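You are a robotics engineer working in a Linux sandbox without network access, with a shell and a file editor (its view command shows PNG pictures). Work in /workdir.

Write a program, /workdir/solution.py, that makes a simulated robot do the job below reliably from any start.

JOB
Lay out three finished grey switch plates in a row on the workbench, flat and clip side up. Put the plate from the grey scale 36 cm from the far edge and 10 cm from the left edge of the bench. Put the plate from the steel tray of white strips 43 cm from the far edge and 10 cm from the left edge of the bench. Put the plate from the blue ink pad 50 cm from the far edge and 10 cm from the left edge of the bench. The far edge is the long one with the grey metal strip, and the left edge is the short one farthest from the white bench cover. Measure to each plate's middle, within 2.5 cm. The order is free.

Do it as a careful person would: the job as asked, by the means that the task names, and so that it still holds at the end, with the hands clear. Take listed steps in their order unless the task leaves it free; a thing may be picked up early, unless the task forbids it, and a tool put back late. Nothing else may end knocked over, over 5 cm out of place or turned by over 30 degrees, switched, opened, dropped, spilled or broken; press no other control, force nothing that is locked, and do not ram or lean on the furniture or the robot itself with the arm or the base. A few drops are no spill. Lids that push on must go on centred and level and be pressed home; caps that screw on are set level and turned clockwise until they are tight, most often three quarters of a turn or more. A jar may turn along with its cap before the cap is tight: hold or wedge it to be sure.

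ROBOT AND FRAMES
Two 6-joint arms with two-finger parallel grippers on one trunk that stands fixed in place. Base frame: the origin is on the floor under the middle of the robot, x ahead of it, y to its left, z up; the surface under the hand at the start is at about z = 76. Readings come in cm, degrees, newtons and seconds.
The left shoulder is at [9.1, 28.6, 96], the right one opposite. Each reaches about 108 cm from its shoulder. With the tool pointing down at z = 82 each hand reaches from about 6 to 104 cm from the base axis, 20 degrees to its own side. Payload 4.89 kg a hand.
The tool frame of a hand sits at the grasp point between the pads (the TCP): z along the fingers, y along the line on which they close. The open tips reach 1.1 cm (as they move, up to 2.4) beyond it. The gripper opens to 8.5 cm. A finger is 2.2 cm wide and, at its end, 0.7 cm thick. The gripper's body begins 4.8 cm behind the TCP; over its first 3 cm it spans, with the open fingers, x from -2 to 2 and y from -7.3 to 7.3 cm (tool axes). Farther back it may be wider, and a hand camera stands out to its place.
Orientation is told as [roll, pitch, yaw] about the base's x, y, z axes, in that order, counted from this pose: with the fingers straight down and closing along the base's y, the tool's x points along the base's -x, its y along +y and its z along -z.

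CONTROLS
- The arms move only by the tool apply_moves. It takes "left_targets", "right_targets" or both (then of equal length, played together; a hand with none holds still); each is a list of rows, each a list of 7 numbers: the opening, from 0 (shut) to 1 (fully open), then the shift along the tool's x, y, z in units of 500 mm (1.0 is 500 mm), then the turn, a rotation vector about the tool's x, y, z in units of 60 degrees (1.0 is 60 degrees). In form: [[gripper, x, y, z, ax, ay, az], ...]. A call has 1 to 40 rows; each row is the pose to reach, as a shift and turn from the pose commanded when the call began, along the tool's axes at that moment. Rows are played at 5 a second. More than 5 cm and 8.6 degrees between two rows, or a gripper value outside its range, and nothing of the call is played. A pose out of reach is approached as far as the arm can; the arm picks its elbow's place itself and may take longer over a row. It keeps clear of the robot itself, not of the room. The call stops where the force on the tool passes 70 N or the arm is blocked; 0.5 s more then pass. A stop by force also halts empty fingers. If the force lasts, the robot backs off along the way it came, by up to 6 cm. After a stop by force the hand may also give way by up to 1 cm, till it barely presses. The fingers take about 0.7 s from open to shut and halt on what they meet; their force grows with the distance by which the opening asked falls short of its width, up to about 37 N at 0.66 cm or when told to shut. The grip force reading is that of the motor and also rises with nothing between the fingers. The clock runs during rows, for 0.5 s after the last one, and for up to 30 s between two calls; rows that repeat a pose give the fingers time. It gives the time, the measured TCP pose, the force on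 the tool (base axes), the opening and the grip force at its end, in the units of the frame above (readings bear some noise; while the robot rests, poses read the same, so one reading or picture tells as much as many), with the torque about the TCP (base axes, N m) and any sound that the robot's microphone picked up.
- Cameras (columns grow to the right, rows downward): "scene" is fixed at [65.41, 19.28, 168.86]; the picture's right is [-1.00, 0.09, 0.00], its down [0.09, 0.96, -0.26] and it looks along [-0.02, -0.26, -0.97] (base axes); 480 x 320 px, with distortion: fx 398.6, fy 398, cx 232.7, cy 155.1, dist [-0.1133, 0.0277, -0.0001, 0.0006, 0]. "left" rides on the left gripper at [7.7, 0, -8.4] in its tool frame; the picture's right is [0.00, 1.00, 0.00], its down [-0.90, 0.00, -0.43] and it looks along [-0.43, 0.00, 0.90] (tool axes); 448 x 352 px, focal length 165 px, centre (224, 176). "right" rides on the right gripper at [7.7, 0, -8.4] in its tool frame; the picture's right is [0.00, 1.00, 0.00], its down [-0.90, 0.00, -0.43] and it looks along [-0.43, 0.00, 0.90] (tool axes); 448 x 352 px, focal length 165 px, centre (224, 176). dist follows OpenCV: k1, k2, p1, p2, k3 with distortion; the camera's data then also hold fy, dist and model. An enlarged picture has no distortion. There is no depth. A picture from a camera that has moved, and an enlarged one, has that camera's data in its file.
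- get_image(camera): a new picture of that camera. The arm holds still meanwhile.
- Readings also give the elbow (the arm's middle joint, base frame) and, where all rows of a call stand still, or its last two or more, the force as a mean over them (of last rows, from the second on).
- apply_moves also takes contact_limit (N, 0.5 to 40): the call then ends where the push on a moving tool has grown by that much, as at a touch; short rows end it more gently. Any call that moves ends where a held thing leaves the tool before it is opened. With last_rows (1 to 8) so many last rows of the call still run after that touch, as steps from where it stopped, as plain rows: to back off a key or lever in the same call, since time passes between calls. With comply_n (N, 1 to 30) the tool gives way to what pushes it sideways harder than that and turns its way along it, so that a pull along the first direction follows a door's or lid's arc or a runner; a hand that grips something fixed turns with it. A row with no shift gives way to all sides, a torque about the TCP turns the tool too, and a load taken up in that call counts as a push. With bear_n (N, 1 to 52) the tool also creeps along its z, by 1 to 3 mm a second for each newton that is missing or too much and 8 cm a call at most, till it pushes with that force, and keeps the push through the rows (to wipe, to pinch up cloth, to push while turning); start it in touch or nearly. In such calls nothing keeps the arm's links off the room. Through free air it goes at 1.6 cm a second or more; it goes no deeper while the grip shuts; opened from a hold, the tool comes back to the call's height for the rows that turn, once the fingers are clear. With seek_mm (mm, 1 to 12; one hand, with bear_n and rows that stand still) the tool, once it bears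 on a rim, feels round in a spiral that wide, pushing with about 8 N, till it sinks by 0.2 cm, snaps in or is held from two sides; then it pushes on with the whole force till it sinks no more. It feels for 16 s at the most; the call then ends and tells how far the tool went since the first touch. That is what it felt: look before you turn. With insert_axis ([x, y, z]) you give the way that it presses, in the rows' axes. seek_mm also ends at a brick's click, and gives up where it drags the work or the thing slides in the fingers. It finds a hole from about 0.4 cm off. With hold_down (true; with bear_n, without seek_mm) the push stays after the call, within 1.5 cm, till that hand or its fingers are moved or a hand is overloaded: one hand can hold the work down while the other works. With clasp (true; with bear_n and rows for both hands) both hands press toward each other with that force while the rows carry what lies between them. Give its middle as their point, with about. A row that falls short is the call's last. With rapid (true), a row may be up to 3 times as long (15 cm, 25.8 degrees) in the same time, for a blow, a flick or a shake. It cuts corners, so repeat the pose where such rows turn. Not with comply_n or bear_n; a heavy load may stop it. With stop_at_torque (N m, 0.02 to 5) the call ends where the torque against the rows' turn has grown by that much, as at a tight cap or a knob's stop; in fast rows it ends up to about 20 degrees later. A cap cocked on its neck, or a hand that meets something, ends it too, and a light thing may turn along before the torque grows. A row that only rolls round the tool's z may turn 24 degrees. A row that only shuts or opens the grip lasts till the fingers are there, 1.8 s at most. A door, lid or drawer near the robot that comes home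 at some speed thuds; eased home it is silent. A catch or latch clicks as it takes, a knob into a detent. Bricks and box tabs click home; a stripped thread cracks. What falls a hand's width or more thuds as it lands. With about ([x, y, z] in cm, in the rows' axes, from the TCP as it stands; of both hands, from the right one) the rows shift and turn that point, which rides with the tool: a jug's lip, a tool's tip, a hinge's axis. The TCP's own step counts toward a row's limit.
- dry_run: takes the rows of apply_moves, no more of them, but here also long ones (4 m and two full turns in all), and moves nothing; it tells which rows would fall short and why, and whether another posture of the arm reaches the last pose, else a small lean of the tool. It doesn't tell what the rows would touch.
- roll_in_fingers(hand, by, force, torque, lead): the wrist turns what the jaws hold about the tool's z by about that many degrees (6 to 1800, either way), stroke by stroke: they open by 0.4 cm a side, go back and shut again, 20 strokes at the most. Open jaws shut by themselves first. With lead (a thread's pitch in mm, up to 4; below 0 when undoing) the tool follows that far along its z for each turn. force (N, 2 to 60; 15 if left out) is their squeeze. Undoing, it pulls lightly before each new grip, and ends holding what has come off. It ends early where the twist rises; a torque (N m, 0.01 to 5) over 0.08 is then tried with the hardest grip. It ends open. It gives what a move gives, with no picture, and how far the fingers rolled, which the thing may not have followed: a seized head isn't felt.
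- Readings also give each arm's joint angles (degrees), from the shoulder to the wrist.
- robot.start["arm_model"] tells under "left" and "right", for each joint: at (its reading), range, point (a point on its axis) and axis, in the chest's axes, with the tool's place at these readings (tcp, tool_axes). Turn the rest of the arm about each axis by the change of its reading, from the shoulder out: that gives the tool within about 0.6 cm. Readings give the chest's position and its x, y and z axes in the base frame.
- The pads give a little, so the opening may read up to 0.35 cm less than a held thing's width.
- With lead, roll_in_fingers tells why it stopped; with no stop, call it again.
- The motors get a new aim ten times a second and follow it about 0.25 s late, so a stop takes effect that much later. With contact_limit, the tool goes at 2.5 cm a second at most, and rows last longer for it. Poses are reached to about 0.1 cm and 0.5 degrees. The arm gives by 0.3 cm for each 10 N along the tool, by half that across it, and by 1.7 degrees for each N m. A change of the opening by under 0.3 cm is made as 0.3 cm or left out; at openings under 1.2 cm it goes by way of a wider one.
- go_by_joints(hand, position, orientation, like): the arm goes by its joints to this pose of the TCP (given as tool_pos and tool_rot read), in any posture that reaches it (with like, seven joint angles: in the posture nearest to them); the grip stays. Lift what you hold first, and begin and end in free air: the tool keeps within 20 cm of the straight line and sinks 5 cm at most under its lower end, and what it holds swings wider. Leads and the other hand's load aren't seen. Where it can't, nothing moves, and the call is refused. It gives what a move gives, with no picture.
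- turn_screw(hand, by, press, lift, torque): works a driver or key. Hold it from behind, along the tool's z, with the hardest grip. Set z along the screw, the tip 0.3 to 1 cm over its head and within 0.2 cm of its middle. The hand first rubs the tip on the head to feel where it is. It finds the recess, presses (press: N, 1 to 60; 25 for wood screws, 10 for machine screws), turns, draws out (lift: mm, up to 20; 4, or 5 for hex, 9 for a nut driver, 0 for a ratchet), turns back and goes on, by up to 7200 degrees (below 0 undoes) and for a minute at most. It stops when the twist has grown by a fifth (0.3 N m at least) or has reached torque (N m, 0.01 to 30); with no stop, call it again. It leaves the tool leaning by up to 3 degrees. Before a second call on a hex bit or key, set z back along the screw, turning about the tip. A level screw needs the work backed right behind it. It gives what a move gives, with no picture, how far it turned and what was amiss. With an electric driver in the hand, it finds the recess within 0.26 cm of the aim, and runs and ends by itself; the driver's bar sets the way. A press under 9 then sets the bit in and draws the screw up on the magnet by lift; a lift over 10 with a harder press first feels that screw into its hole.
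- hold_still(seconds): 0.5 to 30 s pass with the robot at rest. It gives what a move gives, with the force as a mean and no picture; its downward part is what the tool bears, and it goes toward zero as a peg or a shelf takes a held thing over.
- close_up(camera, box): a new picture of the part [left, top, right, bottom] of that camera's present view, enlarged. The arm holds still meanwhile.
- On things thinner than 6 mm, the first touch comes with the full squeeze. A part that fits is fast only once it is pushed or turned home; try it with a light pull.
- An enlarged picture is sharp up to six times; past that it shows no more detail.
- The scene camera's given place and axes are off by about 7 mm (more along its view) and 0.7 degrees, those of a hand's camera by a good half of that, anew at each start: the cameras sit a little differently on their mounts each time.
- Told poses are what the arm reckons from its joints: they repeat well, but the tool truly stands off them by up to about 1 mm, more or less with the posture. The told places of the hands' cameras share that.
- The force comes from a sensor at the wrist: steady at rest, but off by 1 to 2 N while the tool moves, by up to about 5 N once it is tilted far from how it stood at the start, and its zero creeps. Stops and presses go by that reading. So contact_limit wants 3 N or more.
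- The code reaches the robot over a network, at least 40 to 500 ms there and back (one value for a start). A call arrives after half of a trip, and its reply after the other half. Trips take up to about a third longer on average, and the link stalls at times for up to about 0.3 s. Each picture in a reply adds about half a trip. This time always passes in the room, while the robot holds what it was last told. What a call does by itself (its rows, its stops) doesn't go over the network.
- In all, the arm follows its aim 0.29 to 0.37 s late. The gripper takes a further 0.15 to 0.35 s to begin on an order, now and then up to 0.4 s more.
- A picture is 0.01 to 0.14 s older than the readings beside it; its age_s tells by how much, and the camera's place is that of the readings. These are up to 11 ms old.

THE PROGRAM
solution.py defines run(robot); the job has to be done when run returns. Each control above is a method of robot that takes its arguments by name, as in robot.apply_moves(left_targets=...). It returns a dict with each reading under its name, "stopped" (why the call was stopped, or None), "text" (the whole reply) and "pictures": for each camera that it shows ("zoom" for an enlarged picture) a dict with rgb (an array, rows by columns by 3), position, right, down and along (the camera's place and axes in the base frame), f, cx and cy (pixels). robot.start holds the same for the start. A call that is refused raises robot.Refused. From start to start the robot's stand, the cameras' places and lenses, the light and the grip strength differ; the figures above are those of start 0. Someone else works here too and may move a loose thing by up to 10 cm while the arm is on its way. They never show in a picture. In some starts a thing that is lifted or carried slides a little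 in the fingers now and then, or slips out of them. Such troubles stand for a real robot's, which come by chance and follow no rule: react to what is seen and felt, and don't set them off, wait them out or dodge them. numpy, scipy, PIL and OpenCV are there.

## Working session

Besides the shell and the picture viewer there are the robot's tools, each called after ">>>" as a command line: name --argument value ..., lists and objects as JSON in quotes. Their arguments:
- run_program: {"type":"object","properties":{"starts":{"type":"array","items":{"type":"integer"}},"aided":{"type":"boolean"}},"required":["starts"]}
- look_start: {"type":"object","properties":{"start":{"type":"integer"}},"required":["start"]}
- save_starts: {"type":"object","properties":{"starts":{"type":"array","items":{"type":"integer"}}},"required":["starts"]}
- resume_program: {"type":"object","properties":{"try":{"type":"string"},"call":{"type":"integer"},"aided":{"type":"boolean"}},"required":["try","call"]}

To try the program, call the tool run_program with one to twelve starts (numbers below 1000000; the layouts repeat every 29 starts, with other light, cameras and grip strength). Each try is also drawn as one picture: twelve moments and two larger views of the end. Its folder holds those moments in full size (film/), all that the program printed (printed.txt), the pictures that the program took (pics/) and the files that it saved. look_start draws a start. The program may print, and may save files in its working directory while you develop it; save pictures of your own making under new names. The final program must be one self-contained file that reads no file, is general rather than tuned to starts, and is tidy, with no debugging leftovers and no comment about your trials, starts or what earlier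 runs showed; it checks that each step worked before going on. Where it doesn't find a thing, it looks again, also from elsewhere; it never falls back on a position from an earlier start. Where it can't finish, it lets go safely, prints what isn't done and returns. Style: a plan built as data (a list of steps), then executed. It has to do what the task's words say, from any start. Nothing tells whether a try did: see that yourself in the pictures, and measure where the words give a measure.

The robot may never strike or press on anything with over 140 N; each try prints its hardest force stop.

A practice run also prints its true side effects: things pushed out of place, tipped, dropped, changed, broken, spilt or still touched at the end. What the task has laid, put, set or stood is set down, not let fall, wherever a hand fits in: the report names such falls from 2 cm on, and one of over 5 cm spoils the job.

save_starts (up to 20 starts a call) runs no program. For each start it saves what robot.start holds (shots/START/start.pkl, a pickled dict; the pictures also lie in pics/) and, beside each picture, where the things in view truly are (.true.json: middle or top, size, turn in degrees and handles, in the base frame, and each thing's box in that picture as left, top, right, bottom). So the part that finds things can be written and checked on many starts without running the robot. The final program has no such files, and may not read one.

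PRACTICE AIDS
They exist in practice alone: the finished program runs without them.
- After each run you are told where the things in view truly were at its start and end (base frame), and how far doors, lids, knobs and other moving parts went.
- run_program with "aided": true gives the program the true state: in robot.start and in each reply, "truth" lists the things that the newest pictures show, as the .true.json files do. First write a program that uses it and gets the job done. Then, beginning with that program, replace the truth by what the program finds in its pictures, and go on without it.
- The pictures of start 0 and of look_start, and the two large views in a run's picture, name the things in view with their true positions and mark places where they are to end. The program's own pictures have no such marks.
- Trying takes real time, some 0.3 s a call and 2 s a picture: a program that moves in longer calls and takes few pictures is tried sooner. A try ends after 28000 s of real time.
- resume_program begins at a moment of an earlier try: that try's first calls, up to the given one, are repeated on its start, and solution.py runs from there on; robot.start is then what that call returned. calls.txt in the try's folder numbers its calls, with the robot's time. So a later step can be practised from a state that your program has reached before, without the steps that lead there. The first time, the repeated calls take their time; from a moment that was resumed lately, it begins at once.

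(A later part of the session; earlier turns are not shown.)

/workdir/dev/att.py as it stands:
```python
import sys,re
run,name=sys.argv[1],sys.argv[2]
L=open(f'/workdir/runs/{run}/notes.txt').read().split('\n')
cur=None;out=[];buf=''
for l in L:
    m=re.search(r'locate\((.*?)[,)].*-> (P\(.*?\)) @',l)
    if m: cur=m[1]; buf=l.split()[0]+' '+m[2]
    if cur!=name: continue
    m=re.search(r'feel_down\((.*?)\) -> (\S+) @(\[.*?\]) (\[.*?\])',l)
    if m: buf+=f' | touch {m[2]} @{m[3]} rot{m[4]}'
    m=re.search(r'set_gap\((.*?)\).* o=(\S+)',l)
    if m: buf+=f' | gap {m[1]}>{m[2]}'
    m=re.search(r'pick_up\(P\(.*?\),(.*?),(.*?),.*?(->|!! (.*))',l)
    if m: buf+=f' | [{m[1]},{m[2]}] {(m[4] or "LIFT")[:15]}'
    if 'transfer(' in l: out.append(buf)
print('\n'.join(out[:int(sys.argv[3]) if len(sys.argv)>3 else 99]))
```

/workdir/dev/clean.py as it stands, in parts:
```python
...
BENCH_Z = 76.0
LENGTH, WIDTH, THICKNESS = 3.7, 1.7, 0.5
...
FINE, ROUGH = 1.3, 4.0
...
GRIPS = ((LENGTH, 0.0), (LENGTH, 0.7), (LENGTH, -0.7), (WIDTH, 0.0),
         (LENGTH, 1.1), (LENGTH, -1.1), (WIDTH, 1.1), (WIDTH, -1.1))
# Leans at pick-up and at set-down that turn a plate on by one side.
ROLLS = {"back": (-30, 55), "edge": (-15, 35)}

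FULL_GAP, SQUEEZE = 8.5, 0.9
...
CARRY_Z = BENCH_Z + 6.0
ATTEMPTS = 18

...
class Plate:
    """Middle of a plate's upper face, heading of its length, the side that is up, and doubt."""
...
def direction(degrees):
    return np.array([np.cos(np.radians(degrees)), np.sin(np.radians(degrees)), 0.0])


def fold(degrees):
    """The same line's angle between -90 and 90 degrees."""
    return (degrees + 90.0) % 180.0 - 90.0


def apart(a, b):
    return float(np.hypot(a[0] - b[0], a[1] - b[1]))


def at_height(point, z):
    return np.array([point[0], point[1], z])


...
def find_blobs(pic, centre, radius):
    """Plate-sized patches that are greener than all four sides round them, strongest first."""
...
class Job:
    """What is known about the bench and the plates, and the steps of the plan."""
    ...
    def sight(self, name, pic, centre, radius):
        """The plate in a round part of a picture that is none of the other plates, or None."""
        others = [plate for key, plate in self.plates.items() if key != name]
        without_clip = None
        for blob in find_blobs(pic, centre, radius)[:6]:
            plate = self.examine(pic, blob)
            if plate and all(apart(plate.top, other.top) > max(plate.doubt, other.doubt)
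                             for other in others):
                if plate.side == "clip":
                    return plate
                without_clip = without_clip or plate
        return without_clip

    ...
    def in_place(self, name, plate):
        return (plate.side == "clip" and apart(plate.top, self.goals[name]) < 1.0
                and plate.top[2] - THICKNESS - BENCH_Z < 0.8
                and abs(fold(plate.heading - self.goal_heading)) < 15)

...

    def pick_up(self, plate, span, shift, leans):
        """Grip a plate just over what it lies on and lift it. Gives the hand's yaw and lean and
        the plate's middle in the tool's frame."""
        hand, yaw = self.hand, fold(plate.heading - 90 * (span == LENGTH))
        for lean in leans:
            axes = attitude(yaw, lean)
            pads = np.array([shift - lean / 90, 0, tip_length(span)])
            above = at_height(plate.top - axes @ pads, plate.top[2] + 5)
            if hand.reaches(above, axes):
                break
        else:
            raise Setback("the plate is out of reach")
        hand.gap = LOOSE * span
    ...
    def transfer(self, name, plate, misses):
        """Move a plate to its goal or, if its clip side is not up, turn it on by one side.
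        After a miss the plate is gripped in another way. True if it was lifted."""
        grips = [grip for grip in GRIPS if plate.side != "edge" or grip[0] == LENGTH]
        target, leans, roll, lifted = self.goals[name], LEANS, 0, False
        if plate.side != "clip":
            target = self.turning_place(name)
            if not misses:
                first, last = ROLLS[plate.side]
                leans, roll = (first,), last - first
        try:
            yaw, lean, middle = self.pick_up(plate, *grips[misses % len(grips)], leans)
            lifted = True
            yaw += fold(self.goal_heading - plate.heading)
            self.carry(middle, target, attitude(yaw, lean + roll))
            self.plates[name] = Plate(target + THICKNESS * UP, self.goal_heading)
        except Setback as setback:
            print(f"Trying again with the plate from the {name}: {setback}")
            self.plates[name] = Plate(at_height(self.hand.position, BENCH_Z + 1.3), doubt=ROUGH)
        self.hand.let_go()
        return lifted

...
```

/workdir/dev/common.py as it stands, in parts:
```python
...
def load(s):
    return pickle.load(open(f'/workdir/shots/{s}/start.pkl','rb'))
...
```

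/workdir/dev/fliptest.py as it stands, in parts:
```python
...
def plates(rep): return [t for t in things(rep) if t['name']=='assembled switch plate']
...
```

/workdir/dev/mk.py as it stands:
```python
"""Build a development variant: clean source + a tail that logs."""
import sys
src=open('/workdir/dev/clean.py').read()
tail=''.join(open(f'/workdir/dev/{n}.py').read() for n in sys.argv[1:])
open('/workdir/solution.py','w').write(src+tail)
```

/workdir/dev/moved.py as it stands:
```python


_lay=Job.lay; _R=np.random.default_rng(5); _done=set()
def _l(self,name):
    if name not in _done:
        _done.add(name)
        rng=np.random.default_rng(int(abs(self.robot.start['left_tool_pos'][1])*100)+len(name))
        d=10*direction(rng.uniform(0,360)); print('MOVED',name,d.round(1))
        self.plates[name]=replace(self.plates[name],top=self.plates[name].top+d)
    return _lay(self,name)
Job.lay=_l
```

```bash
cd /workdir && cp dev/clean.py dev/clean_v2.py && python3 dev/att.py 016_start21 tray | cut -c1-260; grep -n "examine" runs/016_start21/notes.txt | sed -n 1,400p | grep -v "None" | tail -30 | cut -c1-200
```

```text
107.5 P([41.13, 5.1, 78.05],90,clip) | touch 77.57 @[41.16, 5.12, 79.59] rot[0.0, 0.0, -0.1] | gap 2.80>3.68 | [3.70,0.00] LIFT | gap 5.50>5.48 | gap 5.55>5.48
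136.0 P([52.46, 8.78, 77.68],75,edge) | touch 78.38 @[52.03, 8.91, 80.64] rot[0.1, -15.1, -15.0] | [3.70,0.00] something is un | gap 5.55>5.48
254.6 P([52.46, 8.8, 77.66],74,edge) | touch 78.35 @[51.97, 8.9, 80.6] rot[0.1, -15.0, -15.8] | [3.70,0.00] something is un | gap 5.55>5.48
205:194.0 examine(left,P([69.73, -2.85, 77.95],90,clip)) -> P([69.73, -2.88, 77.96],90,clip) @[77.43, -2.71, 84.0] [-0.1, 0.1, 0.4] o=5.48 F=[0.0, -0.1, 0.7] 
219:210.6 examine(left,P([73.38, 14.7, 77.3],90,clip)) -> P([73.85, 15.25, 76.37],91,clip) @[72.1, 3.44, 99.36] [-0.2, -0.1, 0.4] o=5.48 F=[-0.4, -0.4, 0.3] 
220:210.6 examine(left,P([70.78, 4.9, 77.3],15,clip)) -> P([70.95, 5.03, 76.42],189,clip) @[72.1, 3.44, 99.36] [-0.2, -0.1, 0.4] o=5.48 F=[-0.4, -0.4, 0.3] 
222:214.6 examine(left,P([70.95, 4.83, 76.42],0,clip)) -> P([70.86, 4.88, 76.58],189,clip) @[72.14, -2.67, 82.49] [0.0, 0.1, -81.4] o=5.48 F=[-0.2, 0.0, 0.3] 
236:236.6 examine(left,P([59.92, 15.04, 76.5],90,clip)) -> P([60.02, 15.08, 76.52],270,clip) @[67.66, 15.08, 82.51] [0.2, 0.0, 0.2] o=5.48 F=[-0.5, 0.2, 0.2] 
239:239.2 examine(left,P([73.72, 15.07, 76.5],90,clip)) -> P([73.73, 15.23, 76.64],91,clip) @[71.89, 15.08, 98.49] [-0.3, -0.1, 0.3] o=5.48 F=[-0.1, -0.4, -0.3] 
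240:239.2 examine(left,P([59.92, 15.04, 76.5],90,clip)) -> P([60.06, 15.09, 76.73],270,clip) @[71.89, 15.08, 98.49] [-0.3, -0.1, 0.3] o=5.48 F=[-0.1, -0.4, -0.3] 
258:249.1 examine(left,P([52.08, 9.13, 77.3],45,clip)) -> P([52.52, 9.6, 75.07],75,edge) @[59.31, 0.82, 99.2] [0.1, 0.3, 0.2] o=5.48 F=[-0.2, -0.5, 0.3] 
263:252.9 examine(left,P([52.12, 8.4, 75.07],75,clip)) -> P([52.47, 8.77, 77.64],75,edge) @[59.9, 7.54, 82.53] [-0.1, -0.2, -15.2] o=5.48 F=[-0.4, -0.7, 1.0] 
265:254.6 examine(left,P([52.27, 8.77, 77.64],90,clip)) -> P([52.46, 8.8, 77.66],74,edge) @[60.0, 6.79, 83.64] [-0.1, 0.3, -15.2] o=5.48 F=[-0.7, 0.4, 0.3] 
274:264.7 examine(left,P([59.37, 14.9, 77.3],90,clip)) -> P([59.95, 15.14, 76.51],270,clip) @[56.9, 8.92, 99.35] [-0.1, 0.1, 0.3] o=5.48 F=[-0.3, -0.3, 0.7] 
281:267.6 examine(left,P([59.17, 15.1, 77.3],90,clip)) -> P([59.9, 15.16, 76.52],270,clip) @[48.96, 8.85, 99.24] [-0.2, -0.5, -0.1] o=5.48 F=[0.4, 0.2, -0.2] 
288:271.2 examine(left,P([59.77, 14.9, 77.3],90,clip)) -> P([59.99, 15.11, 76.51],270,clip) @[64.96, 8.89, 99.19] [0.5, 0.2, -0.1] o=5.48 F=[0.1, 0.3, 0.5] 
295:274.6 examine(left,P([59.57, 15.3, 77.3],90,clip)) -> P([60.04, 15.18, 76.52],270,clip) @[56.96, 18.92, 99.31] [-0.2, -0.1, -0.1] o=5.48 F=[0.5, -0.4, 0.2] 
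302:278.4 examine(left,P([59.37, 14.5, 77.3],90,clip)) -> P([59.94, 15.22, 76.36],270,clip) @[57.03, -1.1, 99.26] [-0.1, 0.0, -0.1] o=5.48 F=[0.3, -0.6, -0.1] 
317:289.4 examine(left,P([59.0, 14.8, 78.0],90,clip)) -> P([59.96, 15.19, 76.48],270,clip) @[49.9, 9.99, 99.95] [-0.1, -0.1, -0.1] o=5.48 F=[0.4, 0.1, 1.0] 
324:293.2 examine(left,P([60.2, 14.8, 78.0],90,clip)) -> P([60.02, 15.04, 76.58],270,clip) @[73.01, 10.04, 100.0] [-0.1, -0.1, -0.1] o=5.48 F=[-0.1, 0.0, 0.0] 
325:293.2 examine(left,P([73.4, 15.0, 78.0],90,clip)) -> P([73.8, 15.18, 76.52],91,clip) @[73.01, 10.04, 100.0] [-0.1, -0.1, -0.1] o=5.48 F=[-0.1, 0.0, 0.0] 
354:311.6 examine(left,P([73.72, 15.07, 76.5],90,clip)) -> P([73.78, 15.24, 76.63],91,clip) @[72.03, 14.92, 98.61] [0.3, 0.0, -0.4] o=5.48 F=[-0.6, -0.4, -0.2] 
355:311.6 examine(left,P([59.92, 15.04, 76.5],90,clip)) -> P([60.06, 15.1, 76.77],270,clip) @[72.03, 14.92, 98.61] [0.3, 0.0, -0.4] o=5.48 F=[-0.6, -0.4, -0.2] 
357:314.4 examine(left,P([59.57, 14.9, 77.3],90,clip)) -> P([59.96, 15.15, 76.48],270,clip) @[57.0, 8.9, 99.35] [0.3, 0.0, 0.1] o=5.48 F=[0.4, 0.1, -0.1] 
364:317.6 examine(left,P([59.17, 14.9, 77.3],90,clip)) -> P([59.93, 15.2, 76.46],270,clip) @[48.93, 8.88, 99.28] [-0.2, 0.2, 0.1] o=5.48 F=[0.5, -0.3, 0.4] 
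371:321.2 examine(left,P([59.77, 14.9, 77.3],90,clip)) -> P([59.99, 15.11, 76.5],270,clip) @[65.01, 8.91, 99.36] [-0.2, 0.2, 0.1] o=5.48 F=[-0.1, -0.2, -0.1] 
378:324.8 examine(left,P([59.57, 15.3, 77.3],90,clip)) -> P([60.01, 15.17, 76.48],270,clip) @[56.96, 18.91, 99.21] [0.1, -0.4, 0.2] o=5.48 F=[-0.3, -0.2, 0.5] 
385:328.8 examine(left,P([59.37, 14.5, 77.3],90,clip)) -> P([59.85, 15.26, 76.34],270,clip) @[56.88, -1.15, 99.33] [0.0, -0.2, -0.3] o=5.48 F=[-0.6, -0.1, 0.7] 
400:339.9 examine(left,P([58.8, 14.8, 78.0],90,clip)) -> P([59.9, 15.2, 76.49],270,clip) @[50.2, 9.93, 100.05] [-0.1, 0.0, 0.3] o=5.48 F=[0.0, 0.1, 0.1] 
407:343.6 examine(left,P([60.2, 14.8, 78.0],90,clip)) -> P([60.07, 15.04, 76.6],270,clip) @[72.94, 10.0, 99.99] [-0.1, 0.1, 0.2] o=5.48 F=[-0.3, -0.7, 0.1] 
408:343.6 examine(left,P([73.4, 14.8, 78.0],90,clip)) -> P([73.79, 15.18, 76.56],91,clip) @[72.94, 10.0, 99.99] [-0.1, 0.1, 0.2] o=5.48 F=[-0.3, -0.7, 0.1] 
435:361.6 examine(left,P([73.72, 15.07, 76.5],90,clip)) -> P([73.74, 15.19, 76.78],91,clip) @[72.03, 14.96, 98.29] [-0.1, 0.2, 0.0] o=5.48 F=[-0.4, -0.6, 0.3] 
436:361.6 examine(left,P([59.92, 15.04, 76.5],90,clip)) -> P([60.07, 15.06, 76.82],270,clip) @[72.03, 14.96, 98.29] [-0.1, 0.2, 0.0] o=5.48 F=[-0.4, -0.6, 0.3] 
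```

View /workdir/start0/pics/000_scene.png

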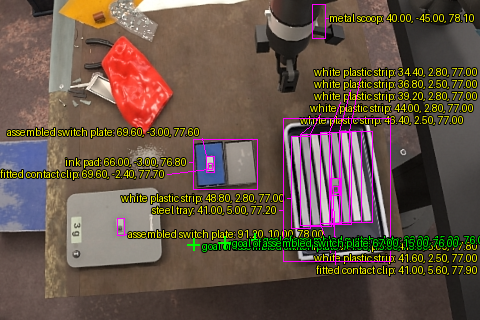

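```bash
cd /workdir && python3 - <<'EOF'
s=open('dev/clean.py').read()
def rep(a,b):
    global s
    assert s.count(a)==1,(s.count(a),a)
    s=s.replace(a,b)

rep('''         (LENGTH, 1.1), (LENGTH, -1.1), (WIDTH, 1.1), (WIDTH, -1.1))
''','''         (LENGTH, 1.1), (LENGTH, -1.1), (WIDTH, 1.1), (WIDTH, -1.1))
# How far askew the fingers come down, in each round through the grips.
TWISTS = (0, 15, -15)
''')
rep("ATTEMPTS = 18","ATTEMPTS = 30")
rep('''        grips = [grip for grip in GRIPS if plate.side != "edge" or grip[0] == LENGTH]
''','''        grips = [(span, shift, twist) for twist in TWISTS for span, shift in GRIPS
                 if plate.side != "edge" or span == LENGTH]
''')
rep('''            self.plates[name] = Plate(at_height(self.hand.position, BENCH_Z + 1.3), doubt=ROUGH)
''','''            if lifted:
                self.plates[name] = Plate(at_height(self.hand.position, BENCH_Z + 1.3), doubt=ROUGH)
''')
rep('''    def pick_up(self, plate, span, shift, leans):''','''    def pick_up(self, plate, span, shift, twist, leans):''')
rep('''        hand, yaw = self.hand, fold(plate.heading - 90 * (span == LENGTH))
''','''        hand, yaw = self.hand, fold(plate.heading - 90 * (span == LENGTH) + twist)
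''')
rep('''            yaw, lean, middle = self.pick_up(plate, *grips[misses % len(grips)], leans)
            lifted = True
            yaw += fold(self.goal_heading - plate.heading)
''','''            span, shift, twist = grips[misses % len(grips)]
            yaw, lean, middle = self.pick_up(plate, span, shift, twist, leans)
            lifted = True
            yaw += fold(self.goal_heading - plate.heading - twist)
''')
rep("apart(plate.top, self.goals[name]) < 1.0","apart(plate.top, self.goals[name]) < 0.8")
rep("for blob in find_blobs(pic, centre, radius)[:6]:","for blob in find_blobs(pic, centre, radius)[:10]:")
open('dev/clean.py','w').write(s)

open('dev/moved.py','w').write('''

_lay=Job.lay; _done=set()
def _l(self,name):
    if name not in _done:
        _done.add(name)
        rng=np.random.default_rng(int(abs(self.robot.start['left_tool_pos'][1])*100)+len(name))
        d=10*direction(rng.uniform(0,360)); print('MOVED',name,d.round(1))
        self.plates[name]=replace(self.plates[name],top=self.plates[name].top+d)
    return _lay(self,name)
Job.lay=_l
PLAN=[(w,_l if a is _lay else a,b,c) for w,a,b,c in PLAN]
''')
EOF
awk 'length>100{print FILENAME": "FNR": "length}' dev/clean.py; python3 dev/mk.py moved trace; python3 -c "import ast;ast.parse(open('solution.py').read())"
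```

```text
dev/clean.py: 549: 101
dev/clean.py: 634: 101
dev/clean.py: 651: 101
```

>>> run_program --starts '[27,28,29,30]'

```text
start 27: the program ran to its end; ended at 134 s after 137 calls; force stops 0; side effects: none; picture: runs/017_start27/film.png
truly, at the start (base frame, cm): assembled switch plate middle [91.2, 5.0, 78.0], turned 90.0 degrees; workbench top [80.0, -78.0, 76.0], turned 90.0 degrees; assembled switch plate middle [69.6, -8.0, 77.6], turned 90.0 degrees; assembled switch plate middle [41.0, 0.0, 77.8], turned 90.0 degrees; red plastic bag middle [87.9, -32.1, 77.4]; ink pad middle [66.0, -8.0, 76.8], turned 90.0 degrees; small parts tin middle [94.5, -29.8, 76.7], turned 148.0 degrees; pliers handle middle [96.0, -37.8, 76.6], turned to 0.0 degrees (shut 0.0, open 17.0); bag of contact clips middle [87.6, -51.1, 76.5]; flat-nose pliers middle [93.8, -42.4, 76.6], turned 91.0 degrees; plastic sprue middle [101.6, -32.0, 76.2], turned -177.0 degrees; plastic sprue middle [101.8, -29.1, 76.2], turned 172.0 degrees; plastic sprue middle [102.8, -30.5, 76.3], turned 169.0 degrees; amber tape roll middle [96.8, -51.5, 77.1], turned 108.0 degrees; moulded switch plate middle [74.9, -65.4, 76.2], turned -56.0 degrees; moulded switch plate middle [78.4, -66.0, 76.2], turned -126.0 degrees
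truly, at the end (base frame, cm): assembled switch plate middle [73.8, 9.9, 76.2], turned 91.0 degrees; workbench top [80.0, -78.0, 76.0], turned 90.0 degrees; assembled switch plate middle [59.9, 9.7, 76.2], turned 91.0 degrees; assembled switch plate middle [67.0, 9.6, 76.2], turned 91.0 degrees; fitted contact clip middle [73.8, 10.5, 76.3], turned 91.0 degrees; fitted contact clip middle [67.0, 10.2, 76.3], turned 91.0 degrees; fitted contact clip middle [59.9, 10.3, 76.3], turned 91.0 degrees; metal scoop middle [40.0, -50.0, 78.1], turned 90.0 degrees; ink pad middle [66.0, -8.0, 76.8], turned 90.0 degrees; digital scale middle [93.0, 5.0, 76.9], turned 90.0 degrees; hand brush middle [37.5, -75.4, 79.9], turned 90.0 degrees; white plastic strip middle [48.8, -2.2, 77.0], turned -180.0 degrees; white plastic strip middle [46.4, -2.5, 77.0], turned -180.0 degrees; digital scale tare button middle [101.6, 10.5, 77.9], slid to -0.0 (shut 0.0, open 0.2); white plastic strip middle [44.0, -2.2, 77.0], turned -180.0 degrees; white plastic strip middle [41.6, -2.5, 77.0], turned -180.0 degrees
truly, parts that move: pliers handle turns from 0 (shut) to 17 (open) degrees: 0 at the start, 0 to 0 on the way, 0 at the end; digital scale tare button slides from 0 (shut) to 2 (open) mm: -0 at the start, -0 to -0 on the way, -0 at the end
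MOVED scale [-7.4 -6.7  0. ]
MOVED tray [  0.6 -10.    0. ]
MOVED ink pad [ 9.8 -1.9  0. ]
cal [-0.48, -0.17, 0.68] goals ([73.78, 9.85, 76.0],[66.78, 9.78, 76.0],[59.78, 9.7, 76.0]) 90.625

start 28: the program ran to its end; ended at 154 s after 132 calls; force stops 0; side effects: none; picture: runs/017_start28/film.png
truly, at the start (base frame, cm): assembled switch plate middle [91.2, 5.0, 78.0], turned 90.0 degrees; workbench top [80.0, -78.0, 76.0], turned 90.0 degrees; assembled switch plate middle [69.6, -8.0, 77.6], turned 90.0 degrees; assembled switch plate middle [41.0, 0.0, 77.8], turned 90.0 degrees; ink pad middle [66.0, -8.0, 76.8], turned 90.0 degrees; red plastic bag middle [87.9, -32.2, 77.4]; white plastic strip middle [48.8, -2.2, 77.0], turned 180.0 degrees; white plastic strip middle [46.4, -2.5, 77.0], turned 180.0 degrees; white plastic strip middle [44.0, -2.2, 77.0], turned 180.0 degrees; metal scoop middle [40.0, -50.0, 78.1], turned 90.0 degrees; white plastic strip middle [41.6, -2.5, 77.0], turned 180.0 degrees; fitted contact clip middle [41.0, 0.6, 77.9], turned 90.0 degrees; steel tray middle [41.0, 0.0, 77.2], turned 180.0 degrees; white plastic strip middle [39.2, -2.2, 77.0], turned 180.0 degrees; white plastic strip middle [36.8, -2.5, 77.0], turned 180.0 degrees; small parts tin middle [94.5, -29.9, 76.7], turned 148.0 degrees
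truly, at the end (base frame, cm): assembled switch plate middle [74.0, 10.0, 76.2], turned 90.0 degrees; workbench top [80.0, -78.0, 76.0], turned 90.0 degrees; assembled switch plate middle [60.0, 9.8, 76.2], turned 90.0 degrees; assembled switch plate middle [66.9, 9.9, 76.2], turned 90.0 degrees; fitted contact clip middle [66.9, 10.5, 76.3], turned 90.0 degrees; fitted contact clip middle [60.0, 10.4, 76.3], turned 90.0 degrees; metal scoop middle [40.0, -50.0, 78.1], turned 90.0 degrees; ink pad middle [66.0, -8.0, 76.8], turned 90.0 degrees; digital scale middle [93.0, 5.0, 76.9], turned 90.0 degrees; hand brush middle [37.5, -75.4, 79.9], turned 90.0 degrees; white plastic strip middle [48.8, -2.2, 77.0], turned -180.0 degrees; white plastic strip middle [46.4, -2.5, 77.0], turned -180.0 degrees; digital scale tare button middle [101.6, 10.5, 77.9], slid to -0.0 (shut 0.0, open 0.2); white plastic strip middle [44.0, -2.2, 77.0], turned -180.0 degrees; white plastic strip middle [41.6, -2.5, 77.0], turned 180.0 degrees; steel tray middle [41.0, 0.0, 77.2], turned -180.0 degrees
truly, parts that move: digital scale tare button slides from 0 (shut) to 2 (open) mm: -0 at the start, -0 to -0 on the way, -0 at the end
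MOVED scale [-9.8  2.   0. ]
MOVED tray [-9.9  1.7  0. ]
MOVED ink pad [8.2 5.8 0. ]
cal [0.67, 0.1, -0.5] goals ([73.96, 9.93, 76.0],[66.96, 9.9, 76.0],[59.96, 9.87, 76.0]) 90.25

start 29: the program ran to its end; ended at 132 s after 136 calls; force stops 0; side effects: none; picture: runs/017_start29/film.png
truly, at the start (base frame, cm): assembled switch plate middle [91.2, 10.0, 78.0], turned 90.0 degrees; workbench top [80.0, -73.0, 76.0], turned 90.0 degrees; assembled switch plate middle [69.6, -3.0, 77.6], turned 90.0 degrees; assembled switch plate middle [41.0, 5.0, 77.8], turned 90.0 degrees; white plastic strip middle [48.8, 2.8, 77.0], turned 180.0 degrees; ink pad middle [66.0, -3.0, 76.8], turned 90.0 degrees; white plastic strip middle [46.4, 2.5, 77.0], turned 180.0 degrees; fitted contact clip middle [69.6, -2.4, 77.7], turned 90.0 degrees; white plastic strip middle [44.0, 2.8, 77.0], turned 180.0 degrees; white plastic strip middle [41.6, 2.5, 77.0], turned 180.0 degrees; white plastic strip middle [39.2, 2.8, 77.0], turned 180.0 degrees; fitted contact clip middle [41.0, 5.6, 77.9], turned 90.0 degrees; steel tray middle [41.0, 5.0, 77.2], turned 180.0 degrees; white plastic strip middle [36.8, 2.5, 77.0], turned 180.0 degrees; white plastic strip middle [34.4, 2.8, 77.0], turned 180.0 degrees; metal scoop middle [40.0, -45.0, 78.1], turned 90.0 degrees
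truly, at the end (base frame, cm): assembled switch plate middle [73.7, 14.8, 76.2], turned 90.0 degrees; assembled switch plate middle [59.7, 14.9, 76.2], turned 90.0 degrees; assembled switch plate middle [66.5, 14.9, 76.2], turned 90.0 degrees; fitted contact clip middle [73.7, 15.4, 76.3], turned 90.0 degrees; fitted contact clip middle [66.5, 15.5, 76.3], turned 90.0 degrees; fitted contact clip middle [59.7, 15.6, 76.3], turned 90.0 degrees; metal scoop middle [40.0, -45.0, 78.1], turned 90.0 degrees; ink pad middle [66.0, -3.0, 76.8], turned 90.0 degrees; hand brush middle [37.5, -70.4, 79.9], turned 90.0 degrees; digital scale middle [93.0, 10.0, 76.9], turned 90.0 degrees; white plastic strip middle [48.8, 2.8, 77.0], turned -180.0 degrees; white plastic strip middle [46.4, 2.5, 77.0], turned -180.0 degrees; digital scale tare button middle [101.6, 15.5, 77.9], slid to -0.0 (shut 0.0, open 0.2); white plastic strip middle [44.0, 2.8, 77.0], turned -180.0 degrees; steel clip dish middle [63.0, -67.5, 76.5], turned 94.0 degrees; white plastic strip middle [41.6, 2.5, 77.0], turned 180.0 degrees
truly, parts that move: digital scale tare button slides from 0 (shut) to 2 (open) mm: -0 at the start, -0 to -0 on the way, -0 at the end
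MOVED scale [3.8 9.3 0. ]
MOVED tray [ 8.8 -4.8  0. ]
MOVED ink pad [9.8 2.  0. ]
cal [-0.72, -0.1, -0.21] goals ([73.65, 14.84, 76.0],[66.65, 14.87, 76.0],[59.65, 14.9, 76.0]) 89.75

start 30: the program ran to its end; ended at 185 s after 171 calls; force stops 0; side effects: none; picture: runs/017_start30/film.png
truly, at the start (base frame, cm): assembled switch plate middle [86.2, 5.0, 78.0], turned 90.0 degrees; assembled switch plate middle [64.6, -8.0, 77.6], turned 90.0 degrees; assembled switch plate middle [36.0, 0.0, 77.8], turned 90.0 degrees; fitted contact clip middle [64.6, -7.4, 77.7], turned 90.0 degrees; red plastic bag middle [82.9, -32.2, 77.4]; ink pad middle [61.0, -8.0, 76.8], turned 90.0 degrees; small parts tin middle [89.5, -29.9, 76.7], turned 148.0 degrees; pliers handle middle [91.0, -37.8, 76.6], turned to 0.0 degrees (shut 0.0, open 17.0); plastic sprue middle [96.8, -29.1, 76.2], turned 172.0 degrees; plastic sprue middle [96.6, -32.0, 76.2], turned -177.0 degrees; plastic sprue middle [97.7, -30.5, 76.3], turned 169.0 degrees; flat-nose pliers middle [88.8, -42.4, 76.6], turned 91.0 degrees; digital scale middle [88.0, 5.0, 76.9], turned 90.0 degrees; white plastic strip middle [43.8, -2.2, 77.0], turned 180.0 degrees; bag of contact clips middle [82.6, -51.1, 76.5]; fitted contact clip middle [36.0, 0.6, 77.9], turned 90.0 degrees
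truly, at the end (base frame, cm): assembled switch plate middle [69.0, 9.8, 76.2], turned 90.0 degrees; workbench top [75.0, -78.0, 76.0], turned 90.0 degrees; assembled switch plate middle [55.1, 9.9, 76.2], turned 89.0 degrees; assembled switch plate middle [61.7, 9.7, 76.2], turned 91.0 degrees; fitted contact clip middle [69.0, 10.4, 76.3], turned 90.0 degrees; fitted contact clip middle [61.7, 10.4, 76.3], turned 91.0 degrees; fitted contact clip middle [55.1, 10.5, 76.3], turned 89.0 degrees; ink pad middle [61.0, -8.0, 76.8], turned 90.0 degrees; metal scoop middle [35.0, -50.0, 78.1], turned 90.0 degrees; digital scale middle [88.0, 5.0, 76.9], turned 90.0 degrees; white plastic strip middle [43.8, -2.2, 77.0], turned 180.0 degrees; hand brush middle [32.5, -75.4, 79.9], turned 90.0 degrees; white plastic strip middle [41.4, -2.5, 77.0], turned 180.0 degrees; digital scale tare button middle [96.6, 10.5, 77.9], slid to -0.0 (shut 0.0, open 0.2); white plastic strip middle [39.0, -2.2, 77.0], turned 180.0 degrees; steel clip dish middle [58.0, -72.5, 76.5], turned 94.0 degrees
truly, parts that move: pliers handle turns from 0 (shut) to 17 (open) degrees: 0 at the start, 0 to 0 on the way, 0 at the end; digital scale tare button slides from 0 (shut) to 2 (open) mm: -0 at the start, -0 to -0 on the way, -0 at the end
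MOVED scale [ 7.8 -6.3  0. ]
MOVED tray [-10.    0.4   0. ]
Trying again with the plate from the tray: stopped in row 13 (left hand): the held thing left the tool; the commanded pose is now the measured one
MOVED ink pad [ 8.5 -5.3  0. ]
cal [-0.07, -0.55, 0.38] goals ([69.03, 9.81, 76.0],[62.03, 9.83, 76.0],[55.03, 9.84, 76.0]) 89.875
```

```bash
cd /workdir && python3 dev/mk.py drops trace
```

```text
(no output)
```

>>> run_program --starts '[21,31,32,33,34,35]'

```text
start 21: the program ran to its end; ended at 253 s after 244 calls; force stops 0; side effects: none; picture: runs/018_start21/film.png
truly, at the start (base frame, cm): assembled switch plate middle [91.2, 10.0, 78.0], turned 90.0 degrees; workbench top [80.0, -73.0, 76.0], turned 90.0 degrees; assembled switch plate middle [69.6, -3.0, 77.6], turned 90.0 degrees; assembled switch plate middle [41.0, 5.0, 77.8], turned 90.0 degrees; white plastic strip middle [48.8, 2.8, 77.0], turned 180.0 degrees; ink pad middle [66.0, -3.0, 76.8], turned 90.0 degrees; white plastic strip middle [46.4, 2.5, 77.0], turned 180.0 degrees; white plastic strip middle [44.0, 2.8, 77.0], turned 180.0 degrees; white plastic strip middle [41.6, 2.5, 77.0], turned 180.0 degrees; white plastic strip middle [39.2, 2.8, 77.0], turned 180.0 degrees; fitted contact clip middle [41.0, 5.6, 77.9], turned 90.0 degrees; steel tray middle [41.0, 5.0, 77.2], turned 180.0 degrees; white plastic strip middle [36.8, 2.5, 77.0], turned 180.0 degrees; white plastic strip middle [34.4, 2.8, 77.0], turned 180.0 degrees; metal scoop middle [40.0, -45.0, 78.1], turned 90.0 degrees; red plastic bag middle [87.9, -27.2, 77.4]
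truly, at the end (base frame, cm): assembled switch plate middle [73.9, 15.0, 76.2], turned 90.0 degrees; assembled switch plate middle [60.0, 15.0, 76.2], turned 90.0 degrees; assembled switch plate middle [66.9, 15.1, 76.2], turned 90.0 degrees; fitted contact clip middle [73.9, 15.7, 76.3], turned 90.0 degrees; fitted contact clip middle [66.9, 15.7, 76.3], turned 90.0 degrees; fitted contact clip middle [60.0, 15.6, 76.3], turned 90.0 degrees; metal scoop middle [40.0, -45.0, 78.1], turned 90.0 degrees; ink pad middle [66.1, -3.1, 76.8], turned 90.0 degrees; hand brush middle [37.5, -70.4, 79.9], turned 90.0 degrees; digital scale middle [93.0, 10.0, 76.9], turned 90.0 degrees; white plastic strip middle [48.8, 2.8, 77.0], turned 180.0 degrees; white plastic strip middle [46.4, 2.5, 77.0], turned 180.0 degrees; digital scale tare button middle [101.6, 15.5, 77.9], slid to -0.0 (shut 0.0, open 0.2); white plastic strip middle [44.0, 2.8, 77.0], turned 180.0 degrees; steel clip dish middle [63.0, -67.5, 76.5], turned 94.0 degrees; white plastic strip middle [41.6, 2.5, 77.0], turned -180.0 degrees
truly, parts that move: digital scale tare button slides from 0 (shut) to 2 (open) mm: -0 at the start, -0 to -0 on the way, -0 at the end
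DROP scale [-9.3  2.5  0. ]
Trying again with the plate from the scale: forced
DROP tray [11.   3.7  0. ]
Trying again with the plate from the tray: forced
DROP ink pad [-2.5  6.2  0. ]
Trying again with the plate from the ink pad: forced
Trying again with the plate from the ink pad: something is under the fingers
Trying again with the plate from the ink pad: something is under the fingers
Trying again with the plate from the ink pad: something is under the fingers
cal [0.19, 0.23, 0.22] goals ([73.93, 15.07, 76.0],[66.93, 15.05, 76.0],[59.93, 15.04, 76.0]) 90.125

start 31: the program ran to its end; ended at 243 s after 244 calls; force stops 0; side effects: none; picture: runs/018_start31/film.png
truly, at the start (base frame, cm): assembled switch plate middle [91.2, 5.0, 78.0], turned 90.0 degrees; assembled switch plate middle [69.6, -8.0, 77.6], turned 90.0 degrees; assembled switch plate middle [41.0, 0.0, 77.8], turned 90.0 degrees; ink pad middle [66.0, -8.0, 76.8], turned 90.0 degrees; white plastic strip middle [48.8, -2.2, 77.0], turned -180.0 degrees; white plastic strip middle [46.4, -2.5, 77.0], turned -180.0 degrees; white plastic strip middle [44.0, -2.2, 77.0], turned -180.0 degrees; white plastic strip middle [41.6, -2.5, 77.0], turned -180.0 degrees; white plastic strip middle [39.2, -2.2, 77.0], turned -180.0 degrees; steel tray middle [41.0, 0.0, 77.2], turned -180.0 degrees; red plastic bag middle [87.9, -32.1, 77.4]; white plastic strip middle [36.8, -2.5, 77.0], turned -180.0 degrees; white plastic strip middle [34.4, -2.2, 77.0], turned -180.0 degrees; small parts tin middle [94.5, -29.8, 76.7], turned 148.0 degrees; digital scale middle [93.0, 5.0, 76.9], turned 90.0 degrees; plastic sprue middle [100.2, -27.3, 76.2], turned 157.0 degrees
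truly, at the end (base frame, cm): assembled switch plate middle [73.4, 9.7, 76.2], turned 90.0 degrees; assembled switch plate middle [59.5, 9.9, 76.2], turned 89.0 degrees; assembled switch plate middle [66.5, 9.8, 76.2], turned 89.0 degrees; fitted contact clip middle [73.4, 10.4, 76.3], turned 90.0 degrees; fitted contact clip middle [66.6, 10.5, 76.3], turned 89.0 degrees; fitted contact clip middle [59.5, 10.6, 76.3], turned 89.0 degrees; metal scoop middle [40.0, -50.0, 78.1], turned 90.0 degrees; ink pad middle [66.1, -8.0, 76.8], turned 90.0 degrees; digital scale middle [93.0, 5.0, 76.9], turned 90.0 degrees; hand brush middle [37.5, -75.4, 79.9], turned 90.0 degrees; white plastic strip middle [48.8, -2.2, 77.0], turned -180.0 degrees; white plastic strip middle [46.4, -2.5, 77.0], turned -180.0 degrees; digital scale tare button middle [101.6, 10.5, 77.9], slid to -0.0 (shut 0.0, open 0.2); white plastic strip middle [44.0, -2.2, 77.0], turned -180.0 degrees; white plastic strip middle [41.6, -2.5, 77.0], turned -180.0 degrees; steel tray middle [41.0, 0.0, 77.2], turned -180.0 degrees
truly, parts that move: digital scale tare button slides from 0 (shut) to 2 (open) mm: -0 at the start, -0 to -0 on the way, -0 at the end
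DROP scale [-10.2   2.5   0. ]
Trying again with the plate from the scale: forced
DROP tray [10.4  3.7  0. ]
Trying again with the plate from the tray: forced
DROP ink pad [-2.5  6.4  0. ]
Trying again with the plate from the ink pad: forced
Trying again with the plate from the ink pad: something is under the fingers
Trying again with the plate from the ink pad: something is under the fingers
Trying again with the plate from the ink pad: something is under the fingers
cal [-0.07, 0.13, -0.0] goals ([73.47, 9.84, 76.0],[66.47, 9.85, 76.0],[59.47, 9.87, 76.0]) 89.875

start 32: the program ran to its end; ended at 350 s after 265 calls; force stops 0; side effects: none; picture: runs/018_start32/film.png
truly, at the start (base frame, cm): assembled switch plate middle [91.2, 10.0, 78.0], turned 90.0 degrees; workbench top [80.0, -73.0, 76.0], turned 90.0 degrees; assembled switch plate middle [69.6, -3.0, 77.6], turned 90.0 degrees; assembled switch plate middle [41.0, 5.0, 77.8], turned 90.0 degrees; ink pad middle [66.0, -3.0, 76.8], turned 90.0 degrees; white plastic strip middle [48.8, 2.8, 77.0], turned 180.0 degrees; white plastic strip middle [46.4, 2.5, 77.0], turned 180.0 degrees; white plastic strip middle [44.0, 2.8, 77.0], turned 180.0 degrees; white plastic strip middle [41.6, 2.5, 77.0], turned 180.0 degrees; white plastic strip middle [39.2, 2.8, 77.0], turned 180.0 degrees; fitted contact clip middle [41.0, 5.6, 77.9], turned 90.0 degrees; steel tray middle [41.0, 5.0, 77.2], turned 180.0 degrees; white plastic strip middle [36.8, 2.5, 77.0], turned 180.0 degrees; red plastic bag middle [87.9, -27.2, 77.4]; metal scoop middle [40.0, -45.0, 78.1], turned 90.0 degrees; white plastic strip middle [34.4, 2.8, 77.0], turned 180.0 degrees
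truly, at the end (base frame, cm): assembled switch plate middle [73.9, 14.9, 76.2], turned 90.0 degrees; assembled switch plate middle [59.9, 15.1, 76.2], turned 89.0 degrees; assembled switch plate middle [67.0, 15.0, 76.2], turned 89.0 degrees; fitted contact clip middle [73.9, 15.5, 76.3], turned 90.0 degrees; fitted contact clip middle [67.0, 15.6, 76.3], turned 89.0 degrees; fitted contact clip middle [59.9, 15.7, 76.3], turned 89.0 degrees; metal scoop middle [40.0, -45.0, 78.1], turned 90.0 degrees; ink pad middle [66.0, -3.0, 76.8], turned 90.0 degrees; hand brush middle [37.5, -70.4, 79.9], turned 90.0 degrees; digital scale middle [93.0, 10.0, 76.9], turned 90.0 degrees; white plastic strip middle [48.8, 2.8, 77.0], turned -180.0 degrees; white plastic strip middle [46.4, 2.5, 77.0], turned -180.0 degrees; digital scale tare button middle [101.6, 15.5, 77.9], slid to -0.0 (shut 0.0, open 0.2); white plastic strip middle [44.0, 2.8, 77.0], turned 180.0 degrees; steel clip dish middle [63.0, -67.5, 76.5], turned 94.0 degrees; white plastic strip middle [41.6, 2.5, 77.0], turned 180.0 degrees
truly, parts that move: digital scale tare button slides from 0 (shut) to 2 (open) mm: -0 at the start, -0 to -0 on the way, -0 at the end
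DROP scale [-10.    2.5   0. ]
Trying again with the plate from the scale: forced
Trying again with the plate from the scale: the fingers missed the plate
Trying again with the plate from the scale: something is under the fingers
Trying again with the plate from the tray: stopped in row 4 (left hand): the held thing left the tool; the commanded pose is now the measured one
DROP ink pad [-2.5  5.9  0. ]
Trying again with the plate from the ink pad: forced
Trying again with the plate from the ink pad: something is under the fingers
Trying again with the plate from the ink pad: something is under the fingers
Trying again with the plate from the ink pad: something is under the fingers
cal [-0.22, -0.3, -0.43] goals ([73.88, 14.92, 76.0],[66.88, 15.01, 76.0],[59.88, 15.1, 76.0]) 89.25

start 33: the program ran to its end; ended at 181 s after 177 calls; force stops 0; side effects: none; picture: runs/018_start33/film.png
truly, at the start (base frame, cm): assembled switch plate middle [86.2, 5.0, 78.0], turned 90.0 degrees; assembled switch plate middle [64.6, -8.0, 77.6], turned 90.0 degrees; assembled switch plate middle [36.0, 0.0, 77.8], turned 90.0 degrees; fitted contact clip middle [64.6, -7.4, 77.7], turned 90.0 degrees; ink pad middle [61.0, -8.0, 76.8], turned 90.0 degrees; red plastic bag middle [82.9, -32.2, 77.4]; small parts tin middle [89.5, -29.9, 76.7], turned 148.0 degrees; white plastic strip middle [43.8, -2.2, 77.0], turned 180.0 degrees; pliers handle middle [91.0, -37.8, 76.6], turned to 0.0 degrees (shut 0.0, open 17.0); white plastic strip middle [41.4, -2.5, 77.0], turned 180.0 degrees; plastic sprue middle [95.2, -27.3, 76.2], turned 157.0 degrees; fitted contact clip middle [36.0, 0.6, 77.9], turned 90.0 degrees; white plastic strip middle [39.0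, -2.2, 77.0], turned 180.0 degrees; bag of contact clips middle [82.6, -51.1, 76.5]; steel tray middle [36.0, 0.0, 77.2], turned 180.0 degrees; plastic sprue middle [97.7, -30.5, 76.3], turned 169.0 degrees
truly, at the end (base frame, cm): assembled switch plate middle [69.0, 10.0, 76.2], turned 90.0 degrees; assembled switch plate middle [55.1, 10.0, 76.2], turned 90.0 degrees; assembled switch plate middle [62.1, 10.1, 76.2], turned 90.0 degrees; fitted contact clip middle [69.0, 10.6, 76.3], turned 90.0 degrees; fitted contact clip middle [62.1, 10.7, 76.3], turned 90.0 degrees; fitted contact clip middle [55.1, 10.6, 76.3], turned 90.0 degrees; ink pad middle [61.0, -8.0, 76.8], turned 90.0 degrees; metal scoop middle [35.0, -50.0, 78.1], turned 90.0 degrees; digital scale middle [88.0, 5.0, 76.9], turned 90.0 degrees; white plastic strip middle [43.8, -2.2, 77.0], turned 180.0 degrees; hand brush middle [32.5, -75.4, 79.9], turned 90.0 degrees; white plastic strip middle [41.4, -2.5, 77.0], turned -180.0 degrees; digital scale tare button middle [96.6, 10.5, 77.9], slid to -0.0 (shut 0.0, open 0.2); white plastic strip middle [39.0, -2.2, 77.0], turned 180.0 degrees; steel clip dish middle [58.0, -72.5, 76.5], turned 94.0 degrees; white plastic strip middle [36.6, -2.5, 77.0], turned 180.0 degrees
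truly, parts that move: pliers handle turns from 0 (shut) to 17 (open) degrees: 0 at the start, 0 to 0 on the way, 0 at the end; digital scale tare button slides from 0 (shut) to 2 (open) mm: -0 at the start, -0 to -0 on the way, -0 at the end
DROP scale [-9.6  2.5  0. ]
Trying again with the plate from the scale: forced
Trying again with the plate from the tray: stopped in row 4 (left hand): the held thing left the tool; the commanded pose is now the measured one
Trying again with the plate from the ink pad: stopped in row 4 (left hand): the held thing left the tool; the commanded pose is now the measured one
cal [0.05, -0.1, 0.59] goals ([69.1, 9.96, 76.0],[62.1, 9.96, 76.0],[55.1, 9.96, 76.0]) 90.0

start 34: the program ran to its end; ended at 359 s after 261 calls; force stops 0; side effects: none; picture: runs/018_start34/film.png
truly, at the start (base frame, cm): assembled switch plate middle [91.2, 5.0, 78.0], turned 90.0 degrees; workbench top [80.0, -78.0, 76.0], turned 90.0 degrees; assembled switch plate middle [69.6, -8.0, 77.6], turned 90.0 degrees; assembled switch plate middle [41.0, 0.0, 77.8], turned 90.0 degrees; fitted contact clip middle [69.6, -7.4, 77.7], turned 90.0 degrees; ink pad middle [66.0, -8.0, 76.8], turned 90.0 degrees; red plastic bag middle [87.9, -32.2, 77.4]; white plastic strip middle [48.8, -2.2, 77.0], turned 180.0 degrees; white plastic strip middle [46.4, -2.5, 77.0], turned 180.0 degrees; digital scale middle [93.0, 5.0, 76.9], turned 90.0 degrees; small parts tin middle [94.5, -29.9, 76.7], turned 148.0 degrees; white plastic strip middle [44.0, -2.2, 77.0], turned 180.0 degrees; fitted contact clip middle [41.0, 0.6, 77.9], turned 90.0 degrees; white plastic strip middle [41.6, -2.5, 77.0], turned 180.0 degrees; pliers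 handle middle [96.0, -37.8, 76.6], turned to 0.0 degrees (shut 0.0, open 17.0)
truly, at the end (base frame, cm): assembled switch plate middle [74.1, 9.9, 76.2], turned 90.0 degrees; assembled switch plate middle [60.1, 9.7, 76.2], turned 90.0 degrees; assembled switch plate middle [67.0, 9.8, 76.2], turned 90.0 degrees; fitted contact clip middle [74.1, 10.5, 76.3], turned 90.0 degrees; fitted contact clip middle [67.0, 10.4, 76.3], turned 90.0 degrees; fitted contact clip middle [60.1, 10.4, 76.3], turned 90.0 degrees; metal scoop middle [40.0, -50.0, 78.1], turned 90.0 degrees; ink pad middle [66.0, -8.1, 76.8], turned 90.0 degrees; digital scale middle [93.0, 5.0, 76.9], turned 90.0 degrees; hand brush middle [37.5, -75.4, 79.9], turned 90.0 degrees; white plastic strip middle [48.8, -2.2, 77.0], turned 180.0 degrees; white plastic strip middle [46.4, -2.5, 77.0], turned 180.0 degrees; digital scale tare button middle [101.6, 10.5, 77.9], slid to -0.0 (shut 0.0, open 0.2); white plastic strip middle [44.0, -2.2, 77.0], turned 180.0 degrees; white plastic strip middle [41.6, -2.5, 77.0], turned -180.0 degrees; steel tray middle [41.0, 0.0, 77.2], turned 180.0 degrees
truly, parts that move: pliers handle turns from 0 (shut) to 17 (open) degrees: 0 at the start, 0 to 0 on the way, 0 at the end; digital scale tare button slides from 0 (shut) to 2 (open) mm: -0 at the start, -0 to -0 on the way, -0 at the end
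DROP scale [-9.3  2.5  0. ]
Trying again with the plate from the scale: forced
DROP tray [11.1  3.7  0. ]
Trying again with the plate from the tray: forced
Trying again with the plate from the tray: something is under the fingers
DROP ink pad [-2.5  6.4  0. ]
Trying again with the plate from the ink pad: forced
Trying again with the plate from the ink pad: something is under the fingers
Trying again with the plate from the ink pad: something is under the fingers
Trying again with the plate from the ink pad: something is under the fingers
cal [0.19, 0.52, 0.28] goals ([74.1, 9.77, 76.0],[67.1, 9.77, 76.0],[60.1, 9.77, 76.0]) 90.0

start 35: the program ran to its end; ended at 377 s after 262 calls; force stops 0; side effects: none; picture: runs/018_start35/film.png
truly, at the start (base frame, cm): assembled switch plate middle [91.2, 10.0, 78.0], turned 90.0 degrees; assembled switch plate middle [69.6, -3.0, 77.6], turned 90.0 degrees; assembled switch plate middle [41.0, 5.0, 77.8], turned 90.0 degrees; red plastic bag middle [87.9, -27.2, 77.4]; fitted contact clip middle [69.6, -2.4, 77.7], turned 90.0 degrees; ink pad middle [66.0, -3.0, 76.8], turned 90.0 degrees; small parts tin middle [94.5, -24.9, 76.7], turned 148.0 degrees; pliers handle middle [96.0, -32.8, 76.6], turned to 0.0 degrees (shut 0.0, open 17.0); contact clip middle [87.9, -45.3, 76.2], turned 128.0 degrees; flat-nose pliers middle [93.8, -37.4, 76.6], turned 91.0 degrees; bag of contact clips middle [87.6, -46.1, 76.5]; white plastic strip middle [48.8, 2.8, 77.0], turned 180.0 degrees; contact clip middle [88.0, -48.1, 76.5], turned -164.0 degrees; white plastic strip middle [46.4, 2.5, 77.0], turned 180.0 degrees; plastic sprue middle [102.7, -25.5, 76.3], turned 169.0 degrees; fitted contact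 clip middle [41.0, 5.6, 77.9], turned 90.0 degrees
truly, at the end (base frame, cm): assembled switch plate middle [74.0, 14.8, 76.2], turned 90.0 degrees; assembled switch plate middle [60.2, 14.9, 76.2], turned 90.0 degrees; assembled switch plate middle [67.0, 14.9, 76.2], turned 90.0 degrees; fitted contact clip middle [74.0, 15.4, 76.3], turned 90.0 degrees; fitted contact clip middle [67.0, 15.5, 76.3], turned 90.0 degrees; fitted contact clip middle [60.2, 15.5, 76.3], turned 90.0 degrees; metal scoop middle [40.0, -45.0, 78.1], turned 90.0 degrees; ink pad middle [66.1, -3.1, 76.8], turned 90.0 degrees; hand brush middle [37.5, -70.4, 79.9], turned 90.0 degrees; digital scale middle [93.0, 10.0, 76.9], turned 90.0 degrees; white plastic strip middle [48.8, 2.8, 77.0], turned 180.0 degrees; white plastic strip middle [46.4, 2.5, 77.0], turned 180.0 degrees; digital scale tare button middle [101.6, 15.5, 77.9], slid to -0.0 (shut 0.0, open 0.2); white plastic strip middle [44.0, 2.8, 77.0], turned 180.0 degrees; steel clip dish middle [63.0, -67.5, 76.5], turned 94.0 degrees; white plastic strip middle [41.6, 2.5, 77.0], turned 180.0 degrees
truly, parts that move: pliers handle turns from 0 (shut) to 17 (open) degrees: 0 at the start, 0 to 0 on the way, 0 at the end; digital scale tare button slides from 0 (shut) to 2 (open) mm: -0 at the start, -0 to -0 on the way, -0 at the end
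Trying again with the plate from the scale: stopped in row 3 (left hand): the held thing left the tool; the commanded pose is now the measured one
DROP scale [-9.9  2.5  0. ]
Trying again with the plate from the scale: forced
Trying again with the plate from the scale: stopped in row 4 (left hand): the held thing left the tool; the commanded pose is now the measured one
DROP tray [11.   3.7  0. ]
Trying again with the plate from the tray: forced
DROP ink pad [-2.5  5.9  0. ]
Trying again with the plate from the ink pad: forced
Trying again with the plate from the ink pad: something is under the fingers
Trying again with the plate from the ink pad: something is under the fingers
Trying again with the plate from the ink pad: something is under the fingers
cal [0.45, -0.46, 0.14] goals ([74.17, 14.86, 76.0],[67.17, 14.88, 76.0],[60.17, 14.89, 76.0]) 89.875
```

```bash
cd /workdir && ls shots | wc -l; ls shots | tr '\n' ' '; echo; for r in runs/01[678]_*; do echo -n "$r: "; head -12 $r/calls.txt | cut -c1-60 | awk '{printf "%s ", $0}' | sed 's/  */ /g' | cut -c1-330; echo; done | head -8; python3 - <<'EOF'
import json,glob
names={}
for f in glob.glob('/workdir/shots/*/pics/*.true.json')+glob.glob('/workdir/shots/*/*.true.json'):
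    j=json.load(open(f))
    L=j if isinstance(j,list) else j.get('things',j)
    for t in L:
        n=t.get('name') if isinstance(t,dict) else t
        if 'plate' in n: names.setdefault(n,set()).add(tuple(round(x) for x in (t.get('middle') or t.get('top'))))
for n,v in names.items(): print(n,len(v),sorted(v)[:40])
EOF
```

```text
40
0 1 10 11 12 13 14 15 16 17 18 19 2 20 21 22 23 24 25 26 27 28 29 3 30 31 32 33 34 35 36 37 38 39 4 5 6 7 8 9 
runs/016_start21: 1 0.1 s get_image 2 1.0 s close_up 3 1.2 s close_up 4 1.4 s close_up 5 4.5 s apply_moves 6 4.6 s dry_run 7 7.9 s apply_moves 8 8.0 s get_image 9 8.2 s close_up 10 8.5 s dry_run 11 10.4 s apply_moves 12 10.5 s get_image 

runs/016_start22: 1 0.1 s get_image 2 0.8 s close_up 3 1.0 s close_up 4 1.1 s close_up 5 4.2 s apply_moves 6 4.2 s dry_run 7 7.1 s apply_moves 8 7.2 s get_image 9 7.3 s close_up 10 7.5 s dry_run 11 9.4 s apply_moves 12 9.5 s get_image 

runs/016_start23: 1 0.2 s get_image 2 1.6 s close_up 3 2.2 s close_up 4 2.8 s close_up 5 6.1 s apply_moves 6 6.4 s dry_run 7 9.8 s apply_moves 8 10.2 s get_image 9 10.8 s close_up 10 11.4 s dry_run 11 13.6 s apply_moves 12 14.0 s get_image 

runs/016_start24: 1 0.1 s get_image 2 1.0 s close_up 3 1.3 s close_up 4 1.7 s close_up 5 4.8 s apply_moves 6 5.0 s dry_run 7 8.4 s apply_moves 8 8.5 s get_image 9 8.9 s close_up 10 9.2 s dry_run 11 11.2 s apply_moves 12 11.3 s get_image 
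Traceback (most recent call last):
  File "<stdin>", line 8, in <module>
TypeError: 'NoneType' object is not iterable
```

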